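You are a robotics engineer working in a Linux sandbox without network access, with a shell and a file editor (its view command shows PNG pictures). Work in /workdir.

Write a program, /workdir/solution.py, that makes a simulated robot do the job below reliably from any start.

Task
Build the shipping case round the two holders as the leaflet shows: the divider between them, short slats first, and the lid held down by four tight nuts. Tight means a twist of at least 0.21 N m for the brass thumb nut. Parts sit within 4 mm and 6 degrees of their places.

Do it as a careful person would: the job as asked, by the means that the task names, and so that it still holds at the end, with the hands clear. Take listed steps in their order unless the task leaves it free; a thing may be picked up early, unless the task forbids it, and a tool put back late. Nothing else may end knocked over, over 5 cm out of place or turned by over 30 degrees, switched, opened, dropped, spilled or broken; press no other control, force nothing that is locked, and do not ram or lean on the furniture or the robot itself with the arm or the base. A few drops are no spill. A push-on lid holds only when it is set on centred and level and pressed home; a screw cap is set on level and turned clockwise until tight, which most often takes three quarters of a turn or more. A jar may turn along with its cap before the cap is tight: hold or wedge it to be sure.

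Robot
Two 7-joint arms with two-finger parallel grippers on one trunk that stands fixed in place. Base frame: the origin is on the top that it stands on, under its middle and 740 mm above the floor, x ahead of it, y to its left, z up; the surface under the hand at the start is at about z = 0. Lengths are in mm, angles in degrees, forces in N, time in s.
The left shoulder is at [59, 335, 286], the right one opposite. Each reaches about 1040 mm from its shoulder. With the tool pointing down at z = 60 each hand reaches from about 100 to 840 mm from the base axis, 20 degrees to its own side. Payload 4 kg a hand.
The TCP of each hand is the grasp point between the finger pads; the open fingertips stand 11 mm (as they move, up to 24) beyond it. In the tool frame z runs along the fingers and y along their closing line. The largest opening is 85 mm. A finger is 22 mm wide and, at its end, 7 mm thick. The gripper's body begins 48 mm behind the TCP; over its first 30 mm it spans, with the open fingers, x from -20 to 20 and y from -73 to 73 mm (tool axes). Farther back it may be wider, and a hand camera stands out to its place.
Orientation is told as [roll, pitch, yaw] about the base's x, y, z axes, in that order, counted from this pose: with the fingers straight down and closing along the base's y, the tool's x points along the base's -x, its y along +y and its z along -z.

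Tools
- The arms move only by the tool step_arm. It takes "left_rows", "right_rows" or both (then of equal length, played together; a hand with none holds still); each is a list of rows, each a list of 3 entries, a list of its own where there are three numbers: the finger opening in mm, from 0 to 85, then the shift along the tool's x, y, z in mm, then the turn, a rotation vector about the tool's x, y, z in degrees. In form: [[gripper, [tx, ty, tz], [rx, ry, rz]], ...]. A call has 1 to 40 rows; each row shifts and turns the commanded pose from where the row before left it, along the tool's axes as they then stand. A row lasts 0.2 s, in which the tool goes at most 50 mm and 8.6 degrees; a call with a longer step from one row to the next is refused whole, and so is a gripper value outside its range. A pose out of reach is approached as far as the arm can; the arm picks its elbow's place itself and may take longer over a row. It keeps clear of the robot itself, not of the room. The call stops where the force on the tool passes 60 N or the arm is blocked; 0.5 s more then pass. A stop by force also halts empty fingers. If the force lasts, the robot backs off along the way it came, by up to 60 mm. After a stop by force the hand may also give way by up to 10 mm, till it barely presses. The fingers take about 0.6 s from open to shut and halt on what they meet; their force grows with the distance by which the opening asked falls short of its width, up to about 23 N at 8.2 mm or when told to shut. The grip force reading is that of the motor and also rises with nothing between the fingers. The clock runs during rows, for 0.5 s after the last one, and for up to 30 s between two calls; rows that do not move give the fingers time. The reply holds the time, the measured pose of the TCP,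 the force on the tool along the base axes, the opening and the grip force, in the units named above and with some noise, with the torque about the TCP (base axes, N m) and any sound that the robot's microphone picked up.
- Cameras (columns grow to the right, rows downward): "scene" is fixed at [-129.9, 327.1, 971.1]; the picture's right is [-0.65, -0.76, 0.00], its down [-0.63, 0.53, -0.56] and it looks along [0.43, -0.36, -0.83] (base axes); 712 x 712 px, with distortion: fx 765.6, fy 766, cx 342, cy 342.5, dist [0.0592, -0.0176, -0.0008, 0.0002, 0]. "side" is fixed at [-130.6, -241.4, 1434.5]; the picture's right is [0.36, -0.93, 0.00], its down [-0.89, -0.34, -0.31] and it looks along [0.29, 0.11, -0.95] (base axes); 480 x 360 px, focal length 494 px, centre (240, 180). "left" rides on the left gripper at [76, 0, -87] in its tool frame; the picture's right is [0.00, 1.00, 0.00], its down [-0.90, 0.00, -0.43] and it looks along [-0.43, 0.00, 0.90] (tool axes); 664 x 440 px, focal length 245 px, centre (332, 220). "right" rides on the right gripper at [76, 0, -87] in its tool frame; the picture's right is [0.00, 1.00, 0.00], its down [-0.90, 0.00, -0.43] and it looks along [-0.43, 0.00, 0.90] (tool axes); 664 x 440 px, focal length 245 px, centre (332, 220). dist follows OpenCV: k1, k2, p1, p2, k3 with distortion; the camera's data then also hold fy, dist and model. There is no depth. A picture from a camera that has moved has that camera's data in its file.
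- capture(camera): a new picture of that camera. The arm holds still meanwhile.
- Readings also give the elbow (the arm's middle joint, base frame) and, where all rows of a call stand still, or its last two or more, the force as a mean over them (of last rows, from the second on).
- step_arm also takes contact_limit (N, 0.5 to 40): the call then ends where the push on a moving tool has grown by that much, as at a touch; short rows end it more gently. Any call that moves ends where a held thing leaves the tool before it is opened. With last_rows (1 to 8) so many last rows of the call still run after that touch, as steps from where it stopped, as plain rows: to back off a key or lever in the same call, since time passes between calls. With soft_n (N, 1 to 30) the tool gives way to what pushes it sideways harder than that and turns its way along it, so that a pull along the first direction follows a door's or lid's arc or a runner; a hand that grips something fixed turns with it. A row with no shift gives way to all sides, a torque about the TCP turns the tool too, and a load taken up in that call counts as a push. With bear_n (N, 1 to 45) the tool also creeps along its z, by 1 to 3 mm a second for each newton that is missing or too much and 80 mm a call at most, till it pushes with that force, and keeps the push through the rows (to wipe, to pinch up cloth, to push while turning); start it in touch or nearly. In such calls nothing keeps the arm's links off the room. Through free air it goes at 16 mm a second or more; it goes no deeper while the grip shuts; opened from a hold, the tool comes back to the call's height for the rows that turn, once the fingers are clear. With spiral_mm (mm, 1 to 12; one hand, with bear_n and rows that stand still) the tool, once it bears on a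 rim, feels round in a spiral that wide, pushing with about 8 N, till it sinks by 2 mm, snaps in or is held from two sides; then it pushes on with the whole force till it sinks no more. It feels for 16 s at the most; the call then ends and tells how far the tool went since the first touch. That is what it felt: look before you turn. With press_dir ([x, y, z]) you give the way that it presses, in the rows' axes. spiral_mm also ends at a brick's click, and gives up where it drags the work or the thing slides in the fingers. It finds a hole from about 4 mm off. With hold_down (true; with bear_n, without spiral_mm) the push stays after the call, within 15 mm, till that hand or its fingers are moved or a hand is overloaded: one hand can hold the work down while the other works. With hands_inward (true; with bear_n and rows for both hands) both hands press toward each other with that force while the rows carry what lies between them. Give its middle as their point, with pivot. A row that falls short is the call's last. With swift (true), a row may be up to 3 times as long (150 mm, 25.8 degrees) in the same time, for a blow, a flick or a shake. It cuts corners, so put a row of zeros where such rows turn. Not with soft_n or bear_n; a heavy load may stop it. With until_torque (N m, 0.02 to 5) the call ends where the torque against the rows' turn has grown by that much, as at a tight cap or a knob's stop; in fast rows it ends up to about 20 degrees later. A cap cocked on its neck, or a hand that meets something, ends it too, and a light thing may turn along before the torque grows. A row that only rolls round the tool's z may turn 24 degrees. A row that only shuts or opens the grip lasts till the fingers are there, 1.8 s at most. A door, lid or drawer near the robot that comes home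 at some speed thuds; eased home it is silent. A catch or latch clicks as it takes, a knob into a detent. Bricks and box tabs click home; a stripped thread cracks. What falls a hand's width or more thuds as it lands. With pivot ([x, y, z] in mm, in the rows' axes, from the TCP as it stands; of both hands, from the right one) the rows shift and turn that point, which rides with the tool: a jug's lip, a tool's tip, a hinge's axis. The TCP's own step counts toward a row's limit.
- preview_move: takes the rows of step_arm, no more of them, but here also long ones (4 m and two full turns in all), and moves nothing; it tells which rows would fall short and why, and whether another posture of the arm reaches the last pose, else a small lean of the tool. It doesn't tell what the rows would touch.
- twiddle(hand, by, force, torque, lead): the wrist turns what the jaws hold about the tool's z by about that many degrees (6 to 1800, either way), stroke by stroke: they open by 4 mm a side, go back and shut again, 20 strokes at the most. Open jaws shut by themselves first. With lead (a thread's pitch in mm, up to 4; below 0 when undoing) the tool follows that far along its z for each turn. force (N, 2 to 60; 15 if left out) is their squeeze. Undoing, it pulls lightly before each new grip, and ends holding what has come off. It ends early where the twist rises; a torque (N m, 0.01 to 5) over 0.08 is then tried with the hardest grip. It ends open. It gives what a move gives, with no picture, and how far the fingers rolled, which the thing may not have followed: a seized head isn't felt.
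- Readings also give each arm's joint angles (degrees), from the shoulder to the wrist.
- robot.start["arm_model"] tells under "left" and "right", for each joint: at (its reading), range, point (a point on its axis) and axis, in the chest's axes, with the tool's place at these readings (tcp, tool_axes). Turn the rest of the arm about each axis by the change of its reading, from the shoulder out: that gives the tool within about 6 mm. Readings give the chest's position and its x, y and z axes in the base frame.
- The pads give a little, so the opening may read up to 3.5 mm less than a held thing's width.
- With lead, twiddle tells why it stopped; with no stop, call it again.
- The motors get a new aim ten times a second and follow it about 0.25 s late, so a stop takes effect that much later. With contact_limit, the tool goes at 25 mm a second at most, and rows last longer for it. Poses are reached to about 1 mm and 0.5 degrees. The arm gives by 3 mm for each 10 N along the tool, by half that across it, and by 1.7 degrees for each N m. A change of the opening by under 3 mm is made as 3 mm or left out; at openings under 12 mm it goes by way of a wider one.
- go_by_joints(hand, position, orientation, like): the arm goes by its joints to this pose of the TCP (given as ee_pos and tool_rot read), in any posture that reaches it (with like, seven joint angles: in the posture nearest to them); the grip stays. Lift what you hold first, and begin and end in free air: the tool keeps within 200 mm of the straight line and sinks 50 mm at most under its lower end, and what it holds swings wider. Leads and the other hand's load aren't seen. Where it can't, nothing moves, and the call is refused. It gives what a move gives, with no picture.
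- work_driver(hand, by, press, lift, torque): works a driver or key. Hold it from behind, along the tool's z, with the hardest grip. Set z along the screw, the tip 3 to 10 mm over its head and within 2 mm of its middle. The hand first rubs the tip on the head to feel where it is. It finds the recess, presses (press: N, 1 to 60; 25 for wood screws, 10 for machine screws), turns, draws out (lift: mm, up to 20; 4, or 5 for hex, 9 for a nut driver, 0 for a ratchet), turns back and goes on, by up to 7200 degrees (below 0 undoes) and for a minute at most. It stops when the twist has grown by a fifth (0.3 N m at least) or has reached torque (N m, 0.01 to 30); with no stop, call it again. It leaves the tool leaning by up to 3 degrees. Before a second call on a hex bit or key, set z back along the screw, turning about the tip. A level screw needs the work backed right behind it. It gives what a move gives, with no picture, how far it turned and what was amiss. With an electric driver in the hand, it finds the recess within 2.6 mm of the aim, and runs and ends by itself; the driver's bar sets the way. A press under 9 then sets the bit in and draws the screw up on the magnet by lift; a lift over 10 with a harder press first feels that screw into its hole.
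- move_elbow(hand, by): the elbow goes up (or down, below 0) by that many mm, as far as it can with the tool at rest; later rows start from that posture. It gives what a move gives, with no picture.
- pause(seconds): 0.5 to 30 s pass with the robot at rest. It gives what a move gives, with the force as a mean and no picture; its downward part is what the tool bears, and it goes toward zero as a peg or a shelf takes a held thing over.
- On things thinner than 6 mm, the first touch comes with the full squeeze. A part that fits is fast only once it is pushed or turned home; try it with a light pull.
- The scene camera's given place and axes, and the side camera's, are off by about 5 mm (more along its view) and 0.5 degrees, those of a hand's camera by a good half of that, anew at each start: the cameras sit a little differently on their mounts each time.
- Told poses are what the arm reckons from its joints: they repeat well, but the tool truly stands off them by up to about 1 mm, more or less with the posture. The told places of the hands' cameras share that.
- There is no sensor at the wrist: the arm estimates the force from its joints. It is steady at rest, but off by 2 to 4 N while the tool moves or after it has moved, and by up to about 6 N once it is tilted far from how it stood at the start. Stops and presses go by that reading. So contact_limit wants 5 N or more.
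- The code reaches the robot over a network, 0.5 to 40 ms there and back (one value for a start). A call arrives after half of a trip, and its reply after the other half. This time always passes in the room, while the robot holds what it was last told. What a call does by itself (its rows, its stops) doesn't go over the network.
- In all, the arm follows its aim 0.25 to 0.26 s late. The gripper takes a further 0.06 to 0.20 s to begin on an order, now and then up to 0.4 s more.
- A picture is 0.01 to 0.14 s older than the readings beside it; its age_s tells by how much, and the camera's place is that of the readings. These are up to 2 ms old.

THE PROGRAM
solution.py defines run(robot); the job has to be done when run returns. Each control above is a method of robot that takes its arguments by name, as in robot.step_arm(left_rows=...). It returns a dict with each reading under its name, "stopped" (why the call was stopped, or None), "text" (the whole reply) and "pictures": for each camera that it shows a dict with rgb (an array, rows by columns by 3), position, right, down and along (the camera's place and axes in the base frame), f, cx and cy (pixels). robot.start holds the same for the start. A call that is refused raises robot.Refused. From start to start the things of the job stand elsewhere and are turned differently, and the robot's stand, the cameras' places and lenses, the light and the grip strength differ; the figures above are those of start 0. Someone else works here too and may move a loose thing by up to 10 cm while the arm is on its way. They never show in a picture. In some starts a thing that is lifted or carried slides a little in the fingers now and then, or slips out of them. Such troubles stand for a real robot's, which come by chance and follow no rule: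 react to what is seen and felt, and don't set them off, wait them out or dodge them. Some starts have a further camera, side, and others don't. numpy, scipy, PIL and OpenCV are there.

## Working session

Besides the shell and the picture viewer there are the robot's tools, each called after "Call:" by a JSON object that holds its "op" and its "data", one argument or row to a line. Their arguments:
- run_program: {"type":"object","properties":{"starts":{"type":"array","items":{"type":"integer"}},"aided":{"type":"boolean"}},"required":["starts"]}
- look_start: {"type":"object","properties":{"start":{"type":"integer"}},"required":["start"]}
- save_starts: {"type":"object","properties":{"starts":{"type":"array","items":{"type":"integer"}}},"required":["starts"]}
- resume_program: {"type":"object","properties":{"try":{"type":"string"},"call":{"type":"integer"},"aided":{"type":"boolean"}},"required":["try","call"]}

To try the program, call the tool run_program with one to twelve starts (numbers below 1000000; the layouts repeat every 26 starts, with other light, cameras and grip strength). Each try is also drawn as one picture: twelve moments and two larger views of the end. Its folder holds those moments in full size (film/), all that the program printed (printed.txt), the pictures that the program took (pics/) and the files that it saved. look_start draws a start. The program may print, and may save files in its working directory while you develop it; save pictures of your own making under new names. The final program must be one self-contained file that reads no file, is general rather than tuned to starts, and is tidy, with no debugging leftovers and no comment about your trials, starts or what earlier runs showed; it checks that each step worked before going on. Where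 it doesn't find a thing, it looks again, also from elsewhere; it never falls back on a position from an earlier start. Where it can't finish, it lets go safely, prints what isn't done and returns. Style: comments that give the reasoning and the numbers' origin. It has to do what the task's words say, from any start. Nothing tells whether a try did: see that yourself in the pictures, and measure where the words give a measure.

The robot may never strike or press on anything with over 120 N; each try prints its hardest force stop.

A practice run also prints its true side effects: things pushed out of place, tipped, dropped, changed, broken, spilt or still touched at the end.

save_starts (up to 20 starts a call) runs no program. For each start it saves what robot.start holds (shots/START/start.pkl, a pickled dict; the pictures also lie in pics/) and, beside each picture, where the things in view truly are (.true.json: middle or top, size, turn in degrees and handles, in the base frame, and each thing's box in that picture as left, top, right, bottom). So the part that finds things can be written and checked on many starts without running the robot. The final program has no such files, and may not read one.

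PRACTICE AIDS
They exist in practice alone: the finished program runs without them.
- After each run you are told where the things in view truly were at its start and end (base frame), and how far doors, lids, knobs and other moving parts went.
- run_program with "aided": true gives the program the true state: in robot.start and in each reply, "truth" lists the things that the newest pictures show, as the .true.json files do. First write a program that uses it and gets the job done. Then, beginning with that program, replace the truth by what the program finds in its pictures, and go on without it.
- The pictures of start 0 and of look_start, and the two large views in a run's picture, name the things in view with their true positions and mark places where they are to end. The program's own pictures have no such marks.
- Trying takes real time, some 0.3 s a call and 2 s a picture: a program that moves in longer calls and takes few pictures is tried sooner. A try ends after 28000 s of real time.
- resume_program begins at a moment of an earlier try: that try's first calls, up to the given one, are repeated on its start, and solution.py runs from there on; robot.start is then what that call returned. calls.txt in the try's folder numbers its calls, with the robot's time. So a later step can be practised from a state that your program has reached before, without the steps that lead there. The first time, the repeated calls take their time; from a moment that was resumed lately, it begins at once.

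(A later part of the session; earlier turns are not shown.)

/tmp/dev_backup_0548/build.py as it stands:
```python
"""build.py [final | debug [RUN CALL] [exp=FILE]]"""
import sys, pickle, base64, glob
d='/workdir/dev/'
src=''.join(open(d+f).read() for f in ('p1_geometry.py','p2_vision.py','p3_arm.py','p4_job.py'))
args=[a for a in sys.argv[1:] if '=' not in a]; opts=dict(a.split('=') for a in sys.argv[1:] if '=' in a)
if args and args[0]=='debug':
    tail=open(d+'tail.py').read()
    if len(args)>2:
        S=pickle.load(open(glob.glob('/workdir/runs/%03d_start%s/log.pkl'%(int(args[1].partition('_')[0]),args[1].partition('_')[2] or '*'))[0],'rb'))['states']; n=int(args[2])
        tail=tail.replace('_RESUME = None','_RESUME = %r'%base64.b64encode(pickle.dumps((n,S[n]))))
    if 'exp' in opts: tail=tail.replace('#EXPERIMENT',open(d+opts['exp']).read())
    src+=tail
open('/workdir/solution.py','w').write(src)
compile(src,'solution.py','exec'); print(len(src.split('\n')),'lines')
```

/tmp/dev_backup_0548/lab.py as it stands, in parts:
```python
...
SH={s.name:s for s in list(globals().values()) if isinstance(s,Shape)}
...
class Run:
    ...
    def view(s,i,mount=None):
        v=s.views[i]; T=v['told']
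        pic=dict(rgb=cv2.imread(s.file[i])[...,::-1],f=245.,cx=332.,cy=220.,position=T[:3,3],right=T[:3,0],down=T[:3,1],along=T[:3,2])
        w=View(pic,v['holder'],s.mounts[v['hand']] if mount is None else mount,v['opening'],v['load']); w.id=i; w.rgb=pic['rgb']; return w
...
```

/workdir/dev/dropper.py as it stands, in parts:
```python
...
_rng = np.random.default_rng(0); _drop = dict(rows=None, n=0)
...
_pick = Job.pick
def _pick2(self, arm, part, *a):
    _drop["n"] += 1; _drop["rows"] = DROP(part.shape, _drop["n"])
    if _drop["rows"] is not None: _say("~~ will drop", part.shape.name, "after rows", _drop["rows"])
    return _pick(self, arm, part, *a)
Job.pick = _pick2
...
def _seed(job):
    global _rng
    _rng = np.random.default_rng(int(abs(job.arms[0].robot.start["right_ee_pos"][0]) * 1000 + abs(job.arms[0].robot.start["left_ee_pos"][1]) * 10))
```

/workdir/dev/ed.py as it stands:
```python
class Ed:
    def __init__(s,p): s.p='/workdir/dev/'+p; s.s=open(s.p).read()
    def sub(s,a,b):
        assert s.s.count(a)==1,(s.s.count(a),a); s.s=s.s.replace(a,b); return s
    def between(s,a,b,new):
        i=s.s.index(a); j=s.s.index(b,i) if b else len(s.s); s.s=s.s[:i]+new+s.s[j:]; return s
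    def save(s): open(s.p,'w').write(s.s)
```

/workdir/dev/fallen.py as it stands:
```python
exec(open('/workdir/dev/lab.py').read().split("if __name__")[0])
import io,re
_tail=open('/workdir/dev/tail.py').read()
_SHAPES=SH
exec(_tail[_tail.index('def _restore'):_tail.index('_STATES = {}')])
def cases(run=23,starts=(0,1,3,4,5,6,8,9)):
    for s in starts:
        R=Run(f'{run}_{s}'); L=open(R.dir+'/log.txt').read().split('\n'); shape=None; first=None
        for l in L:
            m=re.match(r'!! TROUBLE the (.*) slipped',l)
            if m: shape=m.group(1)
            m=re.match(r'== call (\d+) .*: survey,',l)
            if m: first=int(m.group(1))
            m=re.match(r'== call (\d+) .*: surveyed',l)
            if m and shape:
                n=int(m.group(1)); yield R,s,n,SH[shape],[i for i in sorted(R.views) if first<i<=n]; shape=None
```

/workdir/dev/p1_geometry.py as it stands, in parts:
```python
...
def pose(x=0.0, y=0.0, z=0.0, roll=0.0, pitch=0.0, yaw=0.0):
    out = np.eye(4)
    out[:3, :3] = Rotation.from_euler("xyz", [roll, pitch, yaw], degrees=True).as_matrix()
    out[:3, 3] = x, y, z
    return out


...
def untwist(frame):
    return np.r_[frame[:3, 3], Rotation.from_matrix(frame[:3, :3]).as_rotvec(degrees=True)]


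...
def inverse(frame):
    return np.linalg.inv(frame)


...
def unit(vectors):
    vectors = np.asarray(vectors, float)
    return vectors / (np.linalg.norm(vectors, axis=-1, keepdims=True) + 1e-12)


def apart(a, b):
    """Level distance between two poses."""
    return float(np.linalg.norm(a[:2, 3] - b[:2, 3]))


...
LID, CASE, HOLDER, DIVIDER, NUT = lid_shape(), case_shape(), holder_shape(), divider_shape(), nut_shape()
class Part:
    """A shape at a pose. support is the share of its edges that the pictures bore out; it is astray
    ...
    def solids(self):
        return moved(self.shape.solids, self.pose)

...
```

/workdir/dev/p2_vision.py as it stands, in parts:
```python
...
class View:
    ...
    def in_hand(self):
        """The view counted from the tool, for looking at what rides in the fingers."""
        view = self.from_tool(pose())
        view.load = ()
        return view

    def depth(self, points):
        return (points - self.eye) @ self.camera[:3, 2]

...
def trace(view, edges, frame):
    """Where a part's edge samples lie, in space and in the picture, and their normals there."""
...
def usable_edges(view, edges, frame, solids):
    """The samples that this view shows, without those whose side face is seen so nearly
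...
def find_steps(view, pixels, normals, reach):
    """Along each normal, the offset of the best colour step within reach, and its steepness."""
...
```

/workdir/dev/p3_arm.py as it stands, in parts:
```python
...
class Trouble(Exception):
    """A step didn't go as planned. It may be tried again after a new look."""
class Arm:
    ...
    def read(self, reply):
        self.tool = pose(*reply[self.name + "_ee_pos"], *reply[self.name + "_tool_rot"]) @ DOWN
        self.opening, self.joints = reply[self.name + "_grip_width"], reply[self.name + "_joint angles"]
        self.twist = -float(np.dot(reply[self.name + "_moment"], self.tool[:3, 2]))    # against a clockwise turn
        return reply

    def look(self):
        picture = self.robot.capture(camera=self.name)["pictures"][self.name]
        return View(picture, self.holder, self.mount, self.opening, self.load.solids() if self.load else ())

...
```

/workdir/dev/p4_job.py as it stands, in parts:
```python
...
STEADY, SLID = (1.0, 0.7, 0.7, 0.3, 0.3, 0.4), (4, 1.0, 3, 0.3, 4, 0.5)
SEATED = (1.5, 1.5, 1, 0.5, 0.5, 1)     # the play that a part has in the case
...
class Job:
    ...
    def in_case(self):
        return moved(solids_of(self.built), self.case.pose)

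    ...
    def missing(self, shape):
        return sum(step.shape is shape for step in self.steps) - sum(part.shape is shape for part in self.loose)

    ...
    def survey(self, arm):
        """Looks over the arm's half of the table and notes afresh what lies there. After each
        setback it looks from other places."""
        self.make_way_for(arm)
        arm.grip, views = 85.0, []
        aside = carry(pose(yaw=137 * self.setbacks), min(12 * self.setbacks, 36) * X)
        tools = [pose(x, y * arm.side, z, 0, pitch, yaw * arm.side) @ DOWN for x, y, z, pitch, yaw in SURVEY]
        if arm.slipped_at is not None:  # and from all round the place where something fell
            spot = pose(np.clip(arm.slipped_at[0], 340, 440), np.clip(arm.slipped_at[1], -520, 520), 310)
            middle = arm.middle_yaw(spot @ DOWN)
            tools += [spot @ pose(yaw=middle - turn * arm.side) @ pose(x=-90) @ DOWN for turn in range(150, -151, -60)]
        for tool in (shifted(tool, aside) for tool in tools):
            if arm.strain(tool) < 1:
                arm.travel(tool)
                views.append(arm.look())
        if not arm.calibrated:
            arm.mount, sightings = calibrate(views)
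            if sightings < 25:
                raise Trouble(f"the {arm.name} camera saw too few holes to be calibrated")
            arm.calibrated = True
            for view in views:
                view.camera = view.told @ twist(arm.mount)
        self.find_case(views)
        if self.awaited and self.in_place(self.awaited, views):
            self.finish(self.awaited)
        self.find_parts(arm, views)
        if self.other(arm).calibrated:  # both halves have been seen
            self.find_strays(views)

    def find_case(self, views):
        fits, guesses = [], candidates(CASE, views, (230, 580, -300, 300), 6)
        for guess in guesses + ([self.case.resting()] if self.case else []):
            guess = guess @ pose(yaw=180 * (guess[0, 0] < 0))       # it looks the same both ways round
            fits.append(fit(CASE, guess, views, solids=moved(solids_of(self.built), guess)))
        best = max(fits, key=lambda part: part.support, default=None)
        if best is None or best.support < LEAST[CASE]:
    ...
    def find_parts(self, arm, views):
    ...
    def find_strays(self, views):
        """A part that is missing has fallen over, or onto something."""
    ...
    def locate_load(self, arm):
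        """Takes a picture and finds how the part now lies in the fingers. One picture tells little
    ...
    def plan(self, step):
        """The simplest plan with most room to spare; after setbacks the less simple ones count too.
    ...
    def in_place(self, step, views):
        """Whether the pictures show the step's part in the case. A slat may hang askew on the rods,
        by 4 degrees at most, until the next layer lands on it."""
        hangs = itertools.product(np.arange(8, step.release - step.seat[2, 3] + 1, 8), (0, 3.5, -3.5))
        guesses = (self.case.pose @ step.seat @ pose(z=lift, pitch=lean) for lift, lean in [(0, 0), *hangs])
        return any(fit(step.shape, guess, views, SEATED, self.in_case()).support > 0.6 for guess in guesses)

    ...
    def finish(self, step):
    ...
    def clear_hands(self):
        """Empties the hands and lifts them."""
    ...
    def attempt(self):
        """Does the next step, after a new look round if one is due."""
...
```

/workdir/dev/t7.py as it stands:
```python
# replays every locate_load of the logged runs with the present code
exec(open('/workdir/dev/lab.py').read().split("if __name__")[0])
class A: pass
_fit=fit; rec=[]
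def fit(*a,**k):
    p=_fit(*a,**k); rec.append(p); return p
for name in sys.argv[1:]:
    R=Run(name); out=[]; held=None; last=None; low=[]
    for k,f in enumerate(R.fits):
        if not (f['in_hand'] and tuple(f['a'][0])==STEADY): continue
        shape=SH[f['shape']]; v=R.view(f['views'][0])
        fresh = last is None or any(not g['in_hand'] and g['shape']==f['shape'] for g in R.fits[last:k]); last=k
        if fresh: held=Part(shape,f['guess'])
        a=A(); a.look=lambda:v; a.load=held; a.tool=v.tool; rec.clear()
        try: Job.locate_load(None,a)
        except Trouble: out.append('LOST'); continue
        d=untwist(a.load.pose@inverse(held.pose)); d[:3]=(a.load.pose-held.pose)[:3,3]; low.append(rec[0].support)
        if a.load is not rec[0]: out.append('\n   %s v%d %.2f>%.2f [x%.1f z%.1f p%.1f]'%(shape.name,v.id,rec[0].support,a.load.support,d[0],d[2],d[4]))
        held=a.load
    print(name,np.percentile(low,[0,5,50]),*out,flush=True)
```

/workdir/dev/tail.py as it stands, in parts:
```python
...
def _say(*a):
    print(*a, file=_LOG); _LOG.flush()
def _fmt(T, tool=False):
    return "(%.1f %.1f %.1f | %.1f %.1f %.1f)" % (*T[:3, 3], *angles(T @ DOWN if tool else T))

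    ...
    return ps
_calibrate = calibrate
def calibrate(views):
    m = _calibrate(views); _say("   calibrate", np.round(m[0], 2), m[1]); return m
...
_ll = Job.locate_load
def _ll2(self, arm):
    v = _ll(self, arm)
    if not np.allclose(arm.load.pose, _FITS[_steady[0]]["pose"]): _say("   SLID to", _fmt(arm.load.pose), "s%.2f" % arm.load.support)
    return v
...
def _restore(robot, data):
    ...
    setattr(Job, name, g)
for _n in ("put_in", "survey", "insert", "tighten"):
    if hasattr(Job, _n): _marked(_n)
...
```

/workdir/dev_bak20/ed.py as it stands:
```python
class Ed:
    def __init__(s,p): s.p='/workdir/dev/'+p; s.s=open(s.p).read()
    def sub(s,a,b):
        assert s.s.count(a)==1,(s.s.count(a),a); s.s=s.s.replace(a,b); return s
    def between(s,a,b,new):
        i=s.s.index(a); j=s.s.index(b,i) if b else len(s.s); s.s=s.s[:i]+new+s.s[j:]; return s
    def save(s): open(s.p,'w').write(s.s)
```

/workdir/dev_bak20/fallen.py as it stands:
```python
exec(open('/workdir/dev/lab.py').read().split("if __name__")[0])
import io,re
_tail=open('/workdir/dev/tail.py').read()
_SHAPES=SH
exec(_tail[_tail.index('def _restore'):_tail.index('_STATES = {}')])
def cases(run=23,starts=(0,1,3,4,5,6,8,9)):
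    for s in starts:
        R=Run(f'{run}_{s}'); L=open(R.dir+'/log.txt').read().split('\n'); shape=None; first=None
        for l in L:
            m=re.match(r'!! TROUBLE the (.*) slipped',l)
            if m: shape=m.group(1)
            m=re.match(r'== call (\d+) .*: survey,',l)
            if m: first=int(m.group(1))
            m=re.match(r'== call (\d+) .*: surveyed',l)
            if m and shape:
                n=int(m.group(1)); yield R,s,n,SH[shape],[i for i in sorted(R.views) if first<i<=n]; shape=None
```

```bash
cd /workdir && cat > dev/t8.py <<'EOF'
# replays every locate_load of the logged runs with the edges as they were seen between the open fingers
exec(open('/workdir/dev/lab.py').read().split("if __name__")[0])
class A: pass
def as_seen(part, view):
    rows = usable_edges(view, part.shape.edges, part.pose, ())
    points, pixels, normals = trace(view, rows, part.pose)
    offsets, strength = find_steps(view, pixels, normals, 1.5)
    rows[:, :3] += normals * (offsets * view.depth(points) / view.focal)[:, None] @ view.camera[:3, :2].T @ part.pose[:3, :3]
    shape = copy.copy(part.shape); shape.edges = rows[strength > 5]
    return shape
_fit=fit; rec=[]
def fit(*a,**k):
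    p=_fit(*a,**k); rec.append(p); return p
for name in sys.argv[1:]:
    R=Run(name); out=[]; held=None; last=None; low=[]
    for k,f in enumerate(R.fits):
        if not (f['in_hand'] and tuple(f['a'][0])==STEADY): continue
        shape=SH[f['shape']]; v=R.view(f['views'][0])
        G=[g for g in R.fits[last or 0:k] if not g['in_hand'] and g['shape']==f['shape'] and len(g['views'])==2 and g['pose'][2,3]<10]; last=k
        if G: held=Part(as_seen(Part(shape,G[-1]['pose']),R.view(G[-1]['views'][0])),f['guess'])
        a=A(); a.look=lambda:v; a.load=held; a.tool=v.tool; rec.clear()
        try: Job.locate_load(None,a)
        except Trouble: out.append('LOST'); continue
        d=untwist(a.load.pose@inverse(held.pose)); d[:3]=(a.load.pose-held.pose)[:3,3]; low.append(rec[0].support)
        if a.load is not rec[0]: out.append('\n   %s v%d %.2f>%.2f [x%.1f z%.1f p%.1f]'%(shape.name,v.id,rec[0].support,a.load.support,d[0],d[2],d[4]))
        held=a.load
    print(name,np.percentile(low,[0,5,50]),*out,flush=True)
EOF
OMP_NUM_THREADS=1 timeout 570 python3 dev/t8.py 20_7 20_11 20_12 20_13 20_14 20_15 20_16 20_10 19_3 19_6 19_8 19_9; tail -n +7 tmp/t6.txt
```

```text
20_7 [0.6  0.76 0.91] 
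   divider v35 0.60>0.81 [x1.0 z-1.0 p0.4] 
   holder v66 0.61>0.96 [x-0.2 z5.9 p0.7] 
   long slat v209 0.82>0.90 [x-1.2 z3.0 p-0.0] 
   long slat v302 0.88>0.96 [x0.7 z3.4 p0.4]
20_11 [0.47 0.77 0.93] 
   divider v35 0.79>0.88 [x0.3 z6.4 p0.9] 
   divider v39 0.66>0.88 [x15.5 z-7.6 p4.8] 
   divider v41 0.47>0.91 [x-15.1 z0.5 p-5.5] 
   short slat v109 0.80>0.91 [x0.2 z-1.9 p0.6] 
   short slat v195 0.87>0.98 [x0.1 z-1.6 p-1.0] 
   long slat v257 0.90>0.98 [x-0.4 z-2.0 p-0.2] 
   short slat v286 0.77>0.85 [x-0.0 z-1.4 p2.3] 
   short slat v302 0.55>0.95 [x0.2 z-1.6 p0.0]
20_12 [0.76 0.8  0.95] 
   short slat v118 0.80>0.95 [x-0.0 z-0.3 p1.1]
20_13 [0.63 0.8  0.95] 
   short slat v287 0.73>0.84 [x0.1 z-1.8 p0.3] 
   short slat v307 0.63>0.73 [x-0.3 z0.7 p-1.6]
20_14 [0.55 0.74 0.94] 
   short slat v111 0.65>0.85 [x0.5 z-0.5 p3.5] 
   short slat v280 0.55>0.80 [x1.1 z-1.9 p2.2] 
   short slat v285 0.74>0.86 [x-0.9 z2.7 p-0.3] 
   long slat v345 0.88>0.97 [x0.0 z-0.9 p-1.1]
20_15 [0.79 0.81 0.95] 
   short slat v146 0.80>0.93 [x-0.1 z-0.5 p-0.9]
20_16 [0.55 0.78 0.94] 
   divider v41 0.65>0.75 [x0.5 z-1.9 p0.0] 
   short slat v282 0.80>0.95 [x-0.0 z0.2 p0.1] 
   short slat v302 0.55>1.00 [x-0.1 z-2.0 p-3.7]
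20_10 [0.75 0.83 0.95]
19_3 [0.3  0.8  0.95] 
   short slat v107 0.90>1.00 [x0.6 z-2.1 p-1.7] 
   short slat v111 0.30>0.85 [x0.4 z-1.5 p0.9] 
   short slat v232 0.80>0.98 [x0.4 z-1.4 p0.4] 
   short slat v295 0.74>0.83 [x0.5 z-0.5 p1.8] 
   short slat v320 0.55>0.80 [x0.2 z0.6 p4.1]
19_6 [0.68 0.77 0.95]
19_8 [0.68 0.78 0.98] 
   short slat v204 0.76>0.86 [x0.1 z-1.3 p-0.0] 
   short slat v336 0.79>0.92 [x0.4 z-1.8 p-0.0]
19_9 [0.55 0.62 0.96] 
   divider v38 0.73>0.81 [x-1.7 z0.7 p-0.5] 
   divider v42 0.59>0.76 [x15.3 z0.7 p5.7] 
   divider v44 0.55>0.68 [x-33.6 z-6.1 p-20.8] 
   divider v50 0.62>0.71 [x-16.2 z1.8 p-8.2] 
   short slat v201 0.55>0.93 [x0.8 z2.0 p3.8] 
   short slat v312 0.74>0.88 [x0.2 z-2.0 p0.5]
18 holder 10.3 15.7s {'holder': 1, 'nut': 2}
19 short slat 10.6 21.4s {'holder': 1, 'short slat': 1, 'nut': 2} short slat (205.0 -78.7 16.2 | 88.6 0.0 21.3) s0.92;
    plan 8.5s cost 4.3 left astray (229.0 -83.4 34.4 | -1.4 0.0 21.3) w 27 47 meet (382.6 41.5 329.6 | -41.9 13.5 20.3)(340.0 0.0 340.0 | -46.4 0.1 -174.4)
```

```bash
cd /workdir && W=170 dev/lg 20_15 "slat hand \[331\]" 14 2 1; W=170 dev/lg 19_8 "slat hand \[130\]" 14 2 1;  W=170 dev/lg 20_7 "slat hand \[295\]" 20 2 1
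```

```text
#320 t452.2 right {1} [411.8, -214.0, 244.1] [-0.5, 21.5, -0.3] F [-0.4, -0.3, 1.7] w 26.0 g0 q [-23, 47, -73, 85, 28, 95, 129]  
   fit225 short slat  [321] (405.9 -215.2 118.8 | -0.1 0.0 -0.1) moved [0.1, -1.2, -0.6, 0.1, 0.0, 0.1] s0.82
== call 321 real 738s: put_in, 7 steps left, next long slat
#322 t454.9 right {10} [419.7, -500.6, 299.9] [0.1, -0.1, -39.9] F [0.5, -1.6, 1.2] w 26.0 g0 q [-74, 32, -78, 91, 31, 82, 134]  
#323 t458.6 left {16} [229.3, 184.1, 245.5] [-0.1, 20.1, -1.1] F [1.4, 1.5, 2.5] w 38.0 g0 q [-30, 19, -72, 114, 5, 75, 136]  
   fit226 long slat  [324] (225.2 184.0 -0.2 | -0.0 0.0 178.8) moved [-0.4, 0.3, -0.2, -0.0, 0.0, 0.1] s1.00
#325 t460.3 left {5} [230.1, 183.3, 72.1] [-0.1, 20.3, -1.3] F [2.2, 3.7, 2.6] w 38.0 g0 q [-8, 40, -50, 129, 26, 43, 120]  
   fit227 long slat  [326] (225.2 184.3 -0.8 | 0.0 0.1 178.5) moved [0.1, -0.3, -0.8, 0.0, 0.1, -0.3] s1.00
   fit228 long slat  [324, 326] (225.3 184.2 -0.5 | 0.0 0.1 178.6) moved [-0.2, 0.0, -0.5, 0.0, 0.1, 0.1] s0.95
#327 t462.9 left {10, cl8} [229.6, 184.2, 29.0] [0.2, 19.8, -1.5] F [0.4, 1.9, 3.1] w 38.0 g0 q [-2, 45, -43, 131, 33, 35, 115]  
   fit229 long slat  [328, 326] (225.2 184.1 -0.1 | -0.0 -0.1 178.7) moved [0.1, 0.1, -0.1, -0.0, -0.1, 0.1] s0.77
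#329 t464.0 left {1} [229.5, 184.3, 29.2] [0.2, 19.7, -1.5] F [1.0, 1.6, 2.0] w 18.1 g22 q [-2, 45, -43, 131, 33, 35, 115]  
#330 t465.9 left {7} [229.8, 184.4, 246.4] [0.2, 19.7, -1.5] F [1.6, 1.4, 1.6] w 18.1 g23 q [-30, 19, -73, 114, 5, 75, 135]  
== call 330 real 756s: insert, 7 steps left, next long slat
   fit230 long slat hand [331] (-7.5 -0.1 29.1 | -179.9 -19.8 -0.3) moved [-1.6, 0.1, -0.7, -0.0, 0.1, 0.3] s0.70
   fit231 long slat hand [331] (-6.6 -0.5 33.2 | -180.0 -20.4 -0.2) moved [0.7, 0.5, -4.2, -0.0, 0.8, 0.2] s1.00
   SLID to (-6.6 -0.5 33.2 | -180.0 -20.4 -0.2) s1.00
#119 t210.6 right {1} [400.5, 92.9, 199.4] [-0.2, 19.6, 179.7] F [1.7, -0.8, -0.9] w 25.5 g0 q [61, 30, 1, 90, 21, 52, -73]  ['heard: thud']
#120 t211.3 right {1} [400.4, 93.2, 243.8] [-0.2, 20.0, 179.7] F [2.4, -1.4, -1.6] w 25.5 g0 q [61, 28, 1, 86, 20, 58, -70]  
   fit67 short slat  [121] (404.9 93.4 11.5 | -0.2 0.1 -0.4) moved [0.5, 1.1, -0.2, -0.1, 0.0, -0.3] s0.81
== call 121 real 267s: put_in, 20 steps left, next short slat
#122 t217.6 right {27} [265.3, -345.3, 244.0] [-0.2, 19.8, 0.0] F [1.4, -1.2, -0.3] w 37.7 g0 q [-64, 28, -85, 115, 20, 83, 149]  
   fit68 short slat  [123] (260.7 -345.8 -0.4 | -0.0 0.0 0.1) moved [0.4, -0.2, -0.4, -0.0, 0.0, -0.0] s1.00
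#124 t219.2 right {5} [264.6, -345.7, 71.4] [0.0, 20.4, 0.1] F [1.5, -0.9, -0.2] w 37.7 g0 q [-44, 46, -61, 129, 42, 56, 132]  
   fit69 short slat  [125] (261.7 -345.6 -0.3 | -0.0 -0.0 0.1) moved [1.0, 0.1, -0.3, -0.0, -0.0, 0.0] s0.98
   fit70 short slat  [123, 125] (261.5 -345.7 -0.3 | -0.0 -0.1 0.0) moved [-0.2, -0.0, -0.3, -0.0, -0.1, -0.0] s0.96
#126 t221.8 right {10, cl8} [266.3, -345.3, 29.3] [0.1, 19.8, 0.0] F [0.7, -0.5, 0.2] w 37.7 g0 q [-40, 51, -54, 131, 50, 50, 127]  
   fit71 short slat  [127, 125] (261.6 -345.6 -0.2 | -0.0 -0.1 0.0) moved [0.1, 0.1, -0.2, -0.0, -0.1, -0.0] s0.87
#128 t223.1 right {1} [266.2, -345.4, 29.4] [0.1, 19.8, 0.0] F [0.8, -0.6, 0.2] w 17.9 g38 q [-40, 51, -54, 131, 50, 50, 127]  
#129 t225.2 right {7} [266.9, -344.7, 247.0] [0.0, 19.8, 0.0] F [0.4, -0.6, -2.2] w 17.9 g38 q [-64, 28, -86, 114, 20, 84, 149]  
== call 129 real 280s: insert, 20 steps left, next short slat
   fit72 short slat hand [130] (-6.3 0.1 29.4 | -180.0 19.9 -179.9) moved [0.6, 0.1, -0.1, -0.0, 0.0, -0.1] s0.58
   fit73 short slat hand [130] (-6.8 0.2 32.8 | -179.9 20.0 -179.8) moved [-0.1, 0.2, -3.5, -0.0, -0.1, -0.2] s0.94
   fit86 short slat hand [130] (-6.8 0.2 32.8 | -179.9 20.0 -179.8) moved [-0.1, 0.2, -3.5, -0.0, -0.1, -0.2] s0.94
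#279 t418.1 right {1} [404.8, -163.5, 241.1] [0.0, 0.6, -179.8] F [0.9, -0.3, -1.0] w 25.5 g0 q [-6, 19, -42, 102, 14, 64, -40]  
   fit205 short slat  [280] (406.0 -163.4 66.1 | -0.1 -0.2 0.1) moved [0.5, -0.3, -0.4, 0.0, -0.0, 0.0] s0.81
== call 280 real 686s: put_in, 11 steps left, next long slat
#281 t423.6 right {23} [419.5, -500.0, 299.5] [-0.1, 0.2, -40.1] F [1.6, -1.6, -1.6] w 25.5 g0 q [-75, 38, -86, 91, 38, 87, 127]  
#282 t426.6 left {12} [284.7, 326.6, 243.6] [-0.1, 20.0, 0.9] F [0.8, -0.2, -1.5] w 38.1 g0 q [-56, 25, -75, 112, 16, 81, 152]  
   fit206 long slat  [283] (279.3 327.2 -0.7 | -0.0 0.0 1.0) moved [-0.8, 0.1, -0.7, -0.0, 0.0, 0.1] s1.00
#284 t428.3 left {5} [283.9, 327.3, 71.6] [-0.1, 20.2, 0.8] F [0.4, 0.6, -0.6] w 38.1 g0 q [-38, 44, -55, 126, 37, 54, 136]  
   fit207 long slat  [285] (280.3 327.3 0.2 | -0.0 -0.1 0.9) moved [1.0, 0.1, 0.2, -0.0, -0.1, -0.1] s1.00
   fit208 long slat  [283, 285] (279.4 327.3 -1.4 | 0.0 -0.1 0.9) moved [-0.8, -0.0, -1.4, 0.0, -0.1, -0.0] s0.96
#286 t430.9 left {10, cl8} [284.1, 327.5, 27.7] [-0.1, 19.8, 0.9] F [1.2, 0.0, 0.3] w 38.1 g0 q [-34, 49, -48, 128, 44, 47, 131]  
   fit209 long slat  [287, 285] (280.3 327.4 0.2 | 0.0 -0.1 0.9) moved [0.9, 0.1, 0.2, 0.0, -0.1, -0.0] s0.93
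#288 t431.7 left {1, cl8} [285.2, 327.8, 30.0] [-0.1, 19.7, 0.9] F [0.5, -0.5, -0.4] w 38.1 g0 q [-34, 48, -49, 128, 43, 48, 131]  
#289 t432.8 left {1} [285.1, 327.7, 30.0] [0.3, 19.7, 1.1] F [1.1, -0.2, 1.0] w 17.9 g36 q [-33, 48, -48, 128, 43, 48, 131]  
#290 t434.8 left {7} [286.2, 327.2, 247.5] [0.2, 19.8, 1.0] F [1.2, -1.1, -1.8] w 17.9 g36 q [-56, 25, -75, 111, 16, 82, 152]  
== call 290 real 707s: insert, 11 steps left, next long slat
   fit210 long slat hand [291] (-5.2 -0.9 30.1 | -179.9 19.8 -180.0) moved [-0.4, -0.9, -0.3, 0.1, -0.0, -0.0] s1.00
   fit211 long slat hand [291] (-4.8 -0.9 32.2 | -180.0 19.5 179.9) moved [-1.5, -0.9, -2.1, 0.0, 0.3, 0.1] s0.98
#292 t438.9 left {17} [416.5, 46.3, 317.2] [-0.4, 19.8, 90.1] F [-0.3, -1.3, -2.6] w 17.9 g35 q [-8, 18, -46, 92, -3, 63, 55]  
   fit212 case  [293] (405.0 -60.6 0.4 | 0.0 0.0 -0.0) moved [-0.2, -0.6, 0.4, 0.0, 0.0, -0.1] s0.60
#294 t440.3 left {4} [465.8, -56.0, 247.6] [-0.1, 19.9, 90.0] F [-1.5, -0.8, -0.8] w 17.9 g36 q [11, 34, -39, 82, 8, 56, 44]  
   fit213 long slat hand [295] (-7.1 -1.1 30.3 | -179.9 20.0 -179.9) moved [1.8, -0.2, -0.8, 0.0, -0.2, -0.1] s0.63
   fit214 long slat hand [295] (-6.3 -1.0 35.0 | -179.9 19.8 -179.9) moved [-0.6, -0.1, -5.0, 0.0, 0.0, -0.1] s0.96
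   fit227 long slat hand [295] (-6.3 -1.0 35.0 | -179.9 19.8 -179.9) moved [-0.6, -0.1, -5.0, 0.0, 0.0, -0.1] s0.96
```

```bash
cd /workdir && python3 - <<'EOF'
exec(open('/workdir/dev/ed.py').read())
e=Ed('p4_job.py')
e.between('    def locate_load','    # ---- taking a part','''    @staticmethod
    def locate_load(arm):
        """Takes a picture and finds how the part now lies in the fingers. One picture tells little of
        its depth and swing between the pads, so it counts as unmoved unless another pose fits better,
        and the more so the farther off that is."""
        view = arm.look()
        shape, held, inside = arm.load.shape, arm.load.pose, [view.in_hand()]
        best = fit(shape, held, inside, STEADY)
        down = unit(-arm.tool[2, :3] * (1, 0, 1))       # the way its weight draws it between the pads
        guesses = [pose(*slide * down + 12 * Z, pitch=swing) @ pose(z=-12) @ held
                   for slide in (0, 6, 12) for swing in ((0, -8, 8, -16, 16) if best.support < 0.6 else (0,))]

        def merit(part):
            change = np.linalg.norm(untwist(inverse(held) @ part.pose).reshape(2, 3), axis=1)
            return part.support - change @ (0.005, 0.025)

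        other = max((fit(shape, guess, inside, SLID, reaches=(10, 7, 4, 2.5, 1.5, 1.5)) for guess in guesses), key=merit)
        if merit(other) > merit(best) + 0.08:
            best = other
        if best.support < 0.35:
            raise Trouble(f"the {shape.name} can't be made out in the fingers")
        arm.load, view.load = best, best.solids()
        return view

''').save()
EOF
sed -i 's/Job.locate_load(None,a)/Job.locate_load(a)/' dev/t7.py
OMP_NUM_THREADS=1 timeout 570 python3 dev/t7.py 20_7 20_11 20_12 20_13 20_14 20_15 20_16 20_10 19_3 19_6 19_8 19_9; tail -n +10 tmp/t6.txt
```

```text
20_7 [0.62 0.75 0.88] 
   holder v66 0.72>0.87 [x-0.1 z6.0 p0.8] 
   holder v92 0.76>0.89 [x-2.9 z-0.9 p-1.2] 
   long slat v209 0.80>0.94 [x-1.3 z3.2 p0.2] 
   long slat v295 0.62>0.96 [x-1.2 z4.9 p0.2] 
   short slat v346 0.74>0.93 [x0.6 z2.0 p-2.1] 
   short slat v356 0.75>0.98 [x-0.5 z2.7 p3.9]
20_11 [0.73 0.79 0.94]
20_12 [0.77 0.85 0.93] 
   short slat v134 0.90>1.00 [x-0.2 z2.6 p0.1] 
   short slat v282 0.77>0.91 [x0.1 z2.7 p-1.1] 
   short slat v292 0.84>0.98 [x0.1 z-2.0 p1.4]
20_13 [0.72 0.82 0.95]
20_14 [0.64 0.73 0.92] 
   short slat v107 0.73>0.88 [x-0.1 z3.9 p-1.8] 
   short slat v111 0.71>0.91 [x0.3 z-2.6 p1.2] 
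   short slat v192 0.73>0.88 [x-0.5 z4.9 p-0.3] 
   short slat v196 0.80>0.92 [x0.3 z-2.3 p0.4] 
   long slat v262 0.84>0.95 [x-0.1 z1.0 p1.0] 
   short slat v276 0.73>0.89 [x-0.0 z6.2 p-0.7] 
   short slat v280 0.64>0.78 [x0.3 z-4.3 p0.3]
20_15 [0.67 0.76 0.93] 
   short slat v297 0.79>0.93 [x-0.7 z5.4 p1.5] 
   short slat v318 0.78>0.93 [x-0.0 z1.9 p0.8] 
   long slat v331 0.67>1.00 [x-1.0 z6.6 p0.5]
20_16 [0.69 0.82 0.94] 
   short slat v294 0.74>0.91 [x-0.1 z6.4 p-0.5]
20_10 [0.78 0.79 0.96]
19_3 [0.72 0.82 0.96]
19_6 [0.79 0.8  0.95] 
   holder v62 0.80>0.89 [x0.9 z0.2 p0.2]
19_8 [0.52 0.78 0.95] 
   short slat v130 0.52>0.98 [x-1.1 z3.6 p-0.7]
19_9 [0.7  0.81 0.94]
20 long slat 13.7 28.3s {'holder': 1, 'short slat': 1, 'long slat': 1, 'nut': 2} long slat (300.2 132.4 8.7 | -88.8 -0.1 -6.2) s0.88;
    plan 4.9s cost 5.4 left astray (322.1 143.2 26.9 | 1.2 -0.1 -6.2) w 27 33 meet (377.4 41.4 329.6 | 41.9 13.5 159.7)(420.0 0.0 340.0 | 46.4 0.1 -5.6)
```

```bash
cd /workdir && cat > dev/t9.py <<'EOF'
# levels of in_place: true (after letting go) and false (earlier views of the same seat)
exec(open('/workdir/dev/fallen.py').read())
def level(job,step,views):
    hangs = itertools.product(np.arange(8, step.release - step.seat[2, 3] + 1, 8), (0, 3.5, -3.5))
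    s=[fit(step.shape, job.case.pose @ step.seat @ pose(z=lift, pitch=lean), views, SEATED, job.in_case()).support for lift, lean in [(0, 0), *hangs]]
    return s[0],max(s)
T=collections.defaultdict(list); F=collections.defaultdict(list)
for name in sys.argv[1:]:
    R=Run(name); L=open(R.dir+'/log.txt').read()
    marks=[int(m) for m in re.findall(r'== call (\d+) .*: put_in',L)]; prev=None
    for n,n2 in zip(marks,marks[1:]+[10**6]):
        job=_restore(None,R.states[n]); step=job.steps[0]
        for p in job.loose+job.built+[job.case]: p.astray=False
        fs=[f for f in R.fits if n<f['views'][0]<=n2 and f['shape']==step.shape.name and f['a'] and tuple(f['a'][0])==SEATED and len(f['views'])==1]
        cs=[f for f in R.fits if n<f['views'][0]<=n2 and f['shape']=='case' and not f['in_hand']]
        if not fs: continue
        job.case.pose=cs[-1]['pose']
        T[step.shape.name].append(level(job,step,[R.view(fs[0]['views'][0])]))
        early=[R.view(i) for i in cs[0]['views']]+([prev] if prev else [])
        F[step.shape.name].append(level(job,step,early)); F[step.shape.name+'1'].append(level(job,step,early[-1:]))
        prev=R.view(fs[0]['views'][0])
for k in T: print(k,'true max',np.sort(np.array(T[k])[:,1])[:12],'true seat',np.sort(np.array(T[k])[:,0])[:6],'\n    false',np.sort(np.array(F[k])[:,1])[-8:],'one view',np.sort(np.array(F[k+'1'])[:,1])[-8:])
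EOF
OMP_NUM_THREADS=1 timeout 570 python3 dev/t9.py 20_11 20_12 20_13 20_14 20_15 20_16 19_3 19_6 19_8;  tail -n +12 tmp/t6.txt
```

```text
divider true max [0.84 0.85 0.88 0.89 0.91 0.93 0.93 0.95 0.96] true seat [0.84 0.85 0.88 0.89 0.91 0.93] 
    false [0.35 0.35 0.4  0.4  0.4  0.45 0.5  0.5 ] one view [0.35 0.35 0.4  0.4  0.4  0.45 0.5  0.5 ]
holder true max [0.83 0.89 0.89 0.89 0.89 0.9  0.91 0.91 0.92 0.93 0.94 0.96] true seat [0.83 0.89 0.89 0.89 0.89 0.9 ] 
    false [0.23 0.25 0.26 0.29 0.29 0.29 0.31 0.34] one view [0.24 0.25 0.25 0.26 0.26 0.27 0.3  0.36]
short slat true max [0.62 0.62 0.68 0.68 0.71 0.71 0.72 0.72 0.73 0.74 0.77 0.78] true seat [0.59 0.61 0.62 0.68 0.71 0.71] 
    false [0.55 0.55 0.55 0.55 0.57 0.58 0.58 0.6 ] one view [0.5  0.51 0.51 0.51 0.52 0.54 0.56 0.62]
long slat true max [0.72 0.77 0.77 0.82 0.83 0.83 0.84 0.84 0.84 0.84 0.86 0.87] true seat [0.72 0.77 0.77 0.82 0.83 0.83] 
    false [0.45 0.46 0.46 0.46 0.47 0.47 0.48 0.52] one view [0.45 0.46 0.47 0.47 0.49 0.49 0.51 0.53]
lid true max [0.84 0.85 0.87 0.88 0.89 0.89 0.89 0.9  0.91] true seat [0.84 0.85 0.87 0.88 0.89 0.89] 
    false [0.19 0.21 0.21 0.22 0.22 0.23 0.26 0.27] one view [0.21 0.23 0.23 0.24 0.25 0.26 0.26 0.29]
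nut true max [0.71 0.73 0.75 0.75 0.79 0.79 0.81 0.81 0.81 0.81 0.83 0.83] true seat [0.71 0.73 0.75 0.75 0.79 0.79] 
    false [0.25 0.25 0.25 0.27 0.31 0.31 0.32 0.33] one view [0.21 0.21 0.25 0.25 0.27 0.27 0.29 0.33]
21 short slat 10.3 27.6s {'holder': 1, 'short slat': 2, 'long slat': 1, 'nut': 2} short slat (286.5 -138.1 8.8 | -89.2 0.3 158.8) s0.93; short slat (202.0 -68.8 16.1 | -89.0 -0.1 -160.5) s0.90;
    plan 10.0s cost 4.2 left astray (245.4 -67.4 34.3 | -1.0 0.1 19.5) w 27 47 meet (374.8 37.6 331.5 | -42.1 13.6 19.2)(340.0 0.0 340.0 | -46.1 0.1 -175.4)
22 long slat 11.0 29.3s {'holder': 1, 'short slat': 2, 'long slat': 2, 'nut': 2} long slat (386.0 117.6 26.6 | -89.6 -2.7 70.4) s0.94; long slat (300.3 132.2 8.3 | 89.4 0.0 173.7) s0.83;
    plan 8.3s cost 3.4 left astray (395.1 183.0 43.2 | 0.4 12.3 70.5) w 27 47 meet (370.3 53.5 334.7 | 45.2 13.9 160.3)(420.0 0.0 340.0 | 47.3 10.6 -15.8)
```

```bash
cd /workdir && python3 - <<'EOF'
exec(open('/workdir/dev/ed.py').read())
e=Ed('p4_job.py')
e.sub('''        if self.awaited and self.in_place(self.awaited, views):
            self.finish(self.awaited)
        self.find_parts(arm, views)
        if self.other(arm).calibrated:  # both halves have been seen
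            self.find_strays(views)
''','''        self.find_parts(arm, views)
        if self.other(arm).calibrated:  # both halves have been seen
            self.find_strays(views)
        step = self.awaited
        if step and self.in_place(step, views):     # and it has to be missing from everywhere else
            seat = self.case.pose @ step.seat
            self.loose = [part for part in self.loose if part.shape is not step.shape or apart(part.pose, seat) > 8]
            if self.missing(step.shape) > 0:
                self.finish(step)
''').save()
e=Ed('tail.py')
e.sub('''def _ll2(self, arm):
    v = _ll(self, arm)''','''def _ll2(self, arm):
    v = _ll(arm)''')
e.sub('''_calibrate = calibrate
''','''_detect_astray = detect_astray
def detect_astray(shape, *a, **k):
    _quiet[0] += 1; t = time.time()
    try: ps = _detect_astray(shape, *a, **k)
    finally: _quiet[0] -= 1
    _say("   astray", shape.name, "%.1fs" % (time.time() - t), *[_fmt(p.pose) + "s%.2f" % p.support for p in ps])
    return ps
_plan = Job.plan
def _plan2(self, step):
    t = time.time(); p = _plan(self, step)
    _say("   plan %.1fs cost %.1f" % (time.time() - t, p.cost), p.arm.name, "ASTRAY" if p.part.astray else "", _fmt(p.part.pose), "tool", _fmt(p.part.pose @ p.grasp, True), "w%.0f o%.0f" % (p.width, p.opening),
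         "MEET " + _fmt(p.meeting[0], True) + _fmt(p.meeting[0] @ inverse(p.grasp) @ p.meeting[1], True) if p.meeting else "")
    return p
Job.plan = _plan2
_in_place = Job.in_place
def _in_place2(self, step, views):
    _quiet[0] += len(views) > 1
    try: r = _in_place(self, step, views)
    finally: _quiet[0] -= len(views) > 1
    if len(views) > 1: _say("   in_place", step.shape.name, r)
    return r
Job.in_place = _in_place2
_calibrate = calibrate
''')
e.sub('for _n in ("put_in", "survey", "insert", "tighten"):','for _n in ("put_in", "survey", "insert", "tighten", "hand_over"):')
e.save()
e=Ed('dropper.py')
e.sub('''def _pick2(self, arm, part, *a):
    _drop["n"] += 1;''','''def _pick2(self, plan):
    part = plan.part; _drop["n"] += 1;''').sub("return _pick(self, arm, part, *a)","return _pick(self, plan)").save()
e=Ed('build.py')
e.sub("tail=tail.replace('#EXPERIMENT',open(d+opts['exp']).read())","tail=tail.replace('#EXPERIMENT',''.join(open(d+f).read() for f in opts['exp'].split(',')))").save()
EOF
cat > dev/e4.py <<'EOF'
# drops one holder and several slats at random rows, and lets the job recover; ends after the first two layers
_done = set()
def DROP(shape, n):
    job = _J[0]; k = len(job.steps)
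    if k in _done or shape is DIVIDER or _rng.random() > (0.4 if shape is HOLDER else 0.6): return None
    _done.add(k)
    return int(_rng.choice([4, 5, 6, *_rng.integers(8, 30, 2)]))
_J = []
def experiment(job):
    _seed(job); _J.append(job)
    while len(job.steps) > 17 and job.setbacks < 6: job.attempt()
    job.clear_hands()
EOF
python3 dev/build.py debug exp=dropper.py,e4.py; sleep 240; tail -n +16 tmp/t6.txt
```

```text
1797 lines
23 holder 7.7 13.4s {'holder': 1, 'nut': 2}
24 short slat 7.7 13.5s {'holder': 1, 'nut': 2}
25 long slat 7.8 16.2s {'holder': 1, 'long slat': 1, 'nut': 2} holder (301.8 -59.3 49.0 | 68.4 -59.4 175.4) s0.67; long slat (442.3 32.9 20.5 | 89.9 -0.0 97.1) s0.91;
    plan 16.4s cost 4.4 left astray (443.0 136.8 34.5 | -0.1 -0.0 97.1) w 27 35 meet (424.8 65.7 316.6 | -40.3 12.6 26.2)(340.0 0.0 340.0 | -48.1 0.6 -168.9)
26 short slat 7.8 18.8s {'holder': 1, 'short slat': 1, 'long slat': 1, 'nut': 2} short slat (232.6 -223.3 9.0 | -89.6 -0.3 176.6) s0.91; long slat (442.5 33.0 19.8 | -87.9 0.3 -82.9) s0.89;
    plan 1.1s cost 7.2 right astray (180.7 -233.6 27.9 | -0.5 30.3 -3.7) w 27 33 meet (411.3 -32.0 296.6 | -32.9 -8.5 155.1)(340.0 0.0 340.0 | 43.1 -19.1 -169.8)
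27 long slat 8.0 19.6s {'holder': 1, 'short slat': 1, 'long slat': 1, 'nut': 2} holder (301.7 -59.4 49.2 | -68.6 59.5 -4.6) s0.69; long slat (468.4 36.0 20.0 | 89.3 0.2 -83.2) s0.92;
    plan 16.0s cost 4.5 right astray (443.0 136.7 34.6 | -0.7 0.2 -83.2) w 27 35 meet (424.8 -65.7 316.6 | -40.3 -12.6 153.8)(340.0 0.0 340.0 | 48.1 0.6 168.9)
28 holder 8.0 14.2s {'holder': 1, 'nut': 2} holder (442.4 -223.1 34.3 | 33.2 -37.2 176.2) s0.67;
    plan 3.4s cost 6.4 right astray (443.7 -210.5 58.2 | -27.0 -16.0 25.8) w 62 82 meet (398.0 -95.2 265.3 | -0.2 -16.1 98.2)(420.0 0.0 340.0 | 3.5 43.9 97.9)
29 holder 7.8 13.8s {'holder': 2, 'nut': 2} holder (575.3 -434.0 33.5 | -1.2 -84.6 110.7) s0.68; holder (442.3 -223.4 34.0 | 33.2 -37.2 176.5) s0.58;
    plan 4.9s cost 2.9 right astray (586.6 -466.1 44.8 | -0.1 5.4 109.5) w 64 84 meet (395.9 -91.5 281.6 | 2.4 37.3 -82.4)(420.0 0.0 340.0 | 0.7 52.7 93.7)
30 short slat 8.1 14.5s {'holder': 2, 'nut': 2} holder (442.8 -223.2 33.7 | 33.4 -36.9 176.1) s0.65; holder (573.5 -432.0 40.8 | 0.5 -87.6 109.4) s0.58;
31 long slat 8.1 16.8s {'holder': 2, 'long slat': 1, 'nut': 2} holder (443.4 -223.1 33.0 | 33.8 -36.7 175.9) s0.69; long slat (465.6 -10.5 133.5 | 0.8 -4.0 -90.7) s0.90;
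    plan 0.1s cost 3.6 left astray (465.3 -8.5 160.9 | -0.8 4.0 89.3) w 18 38 
```

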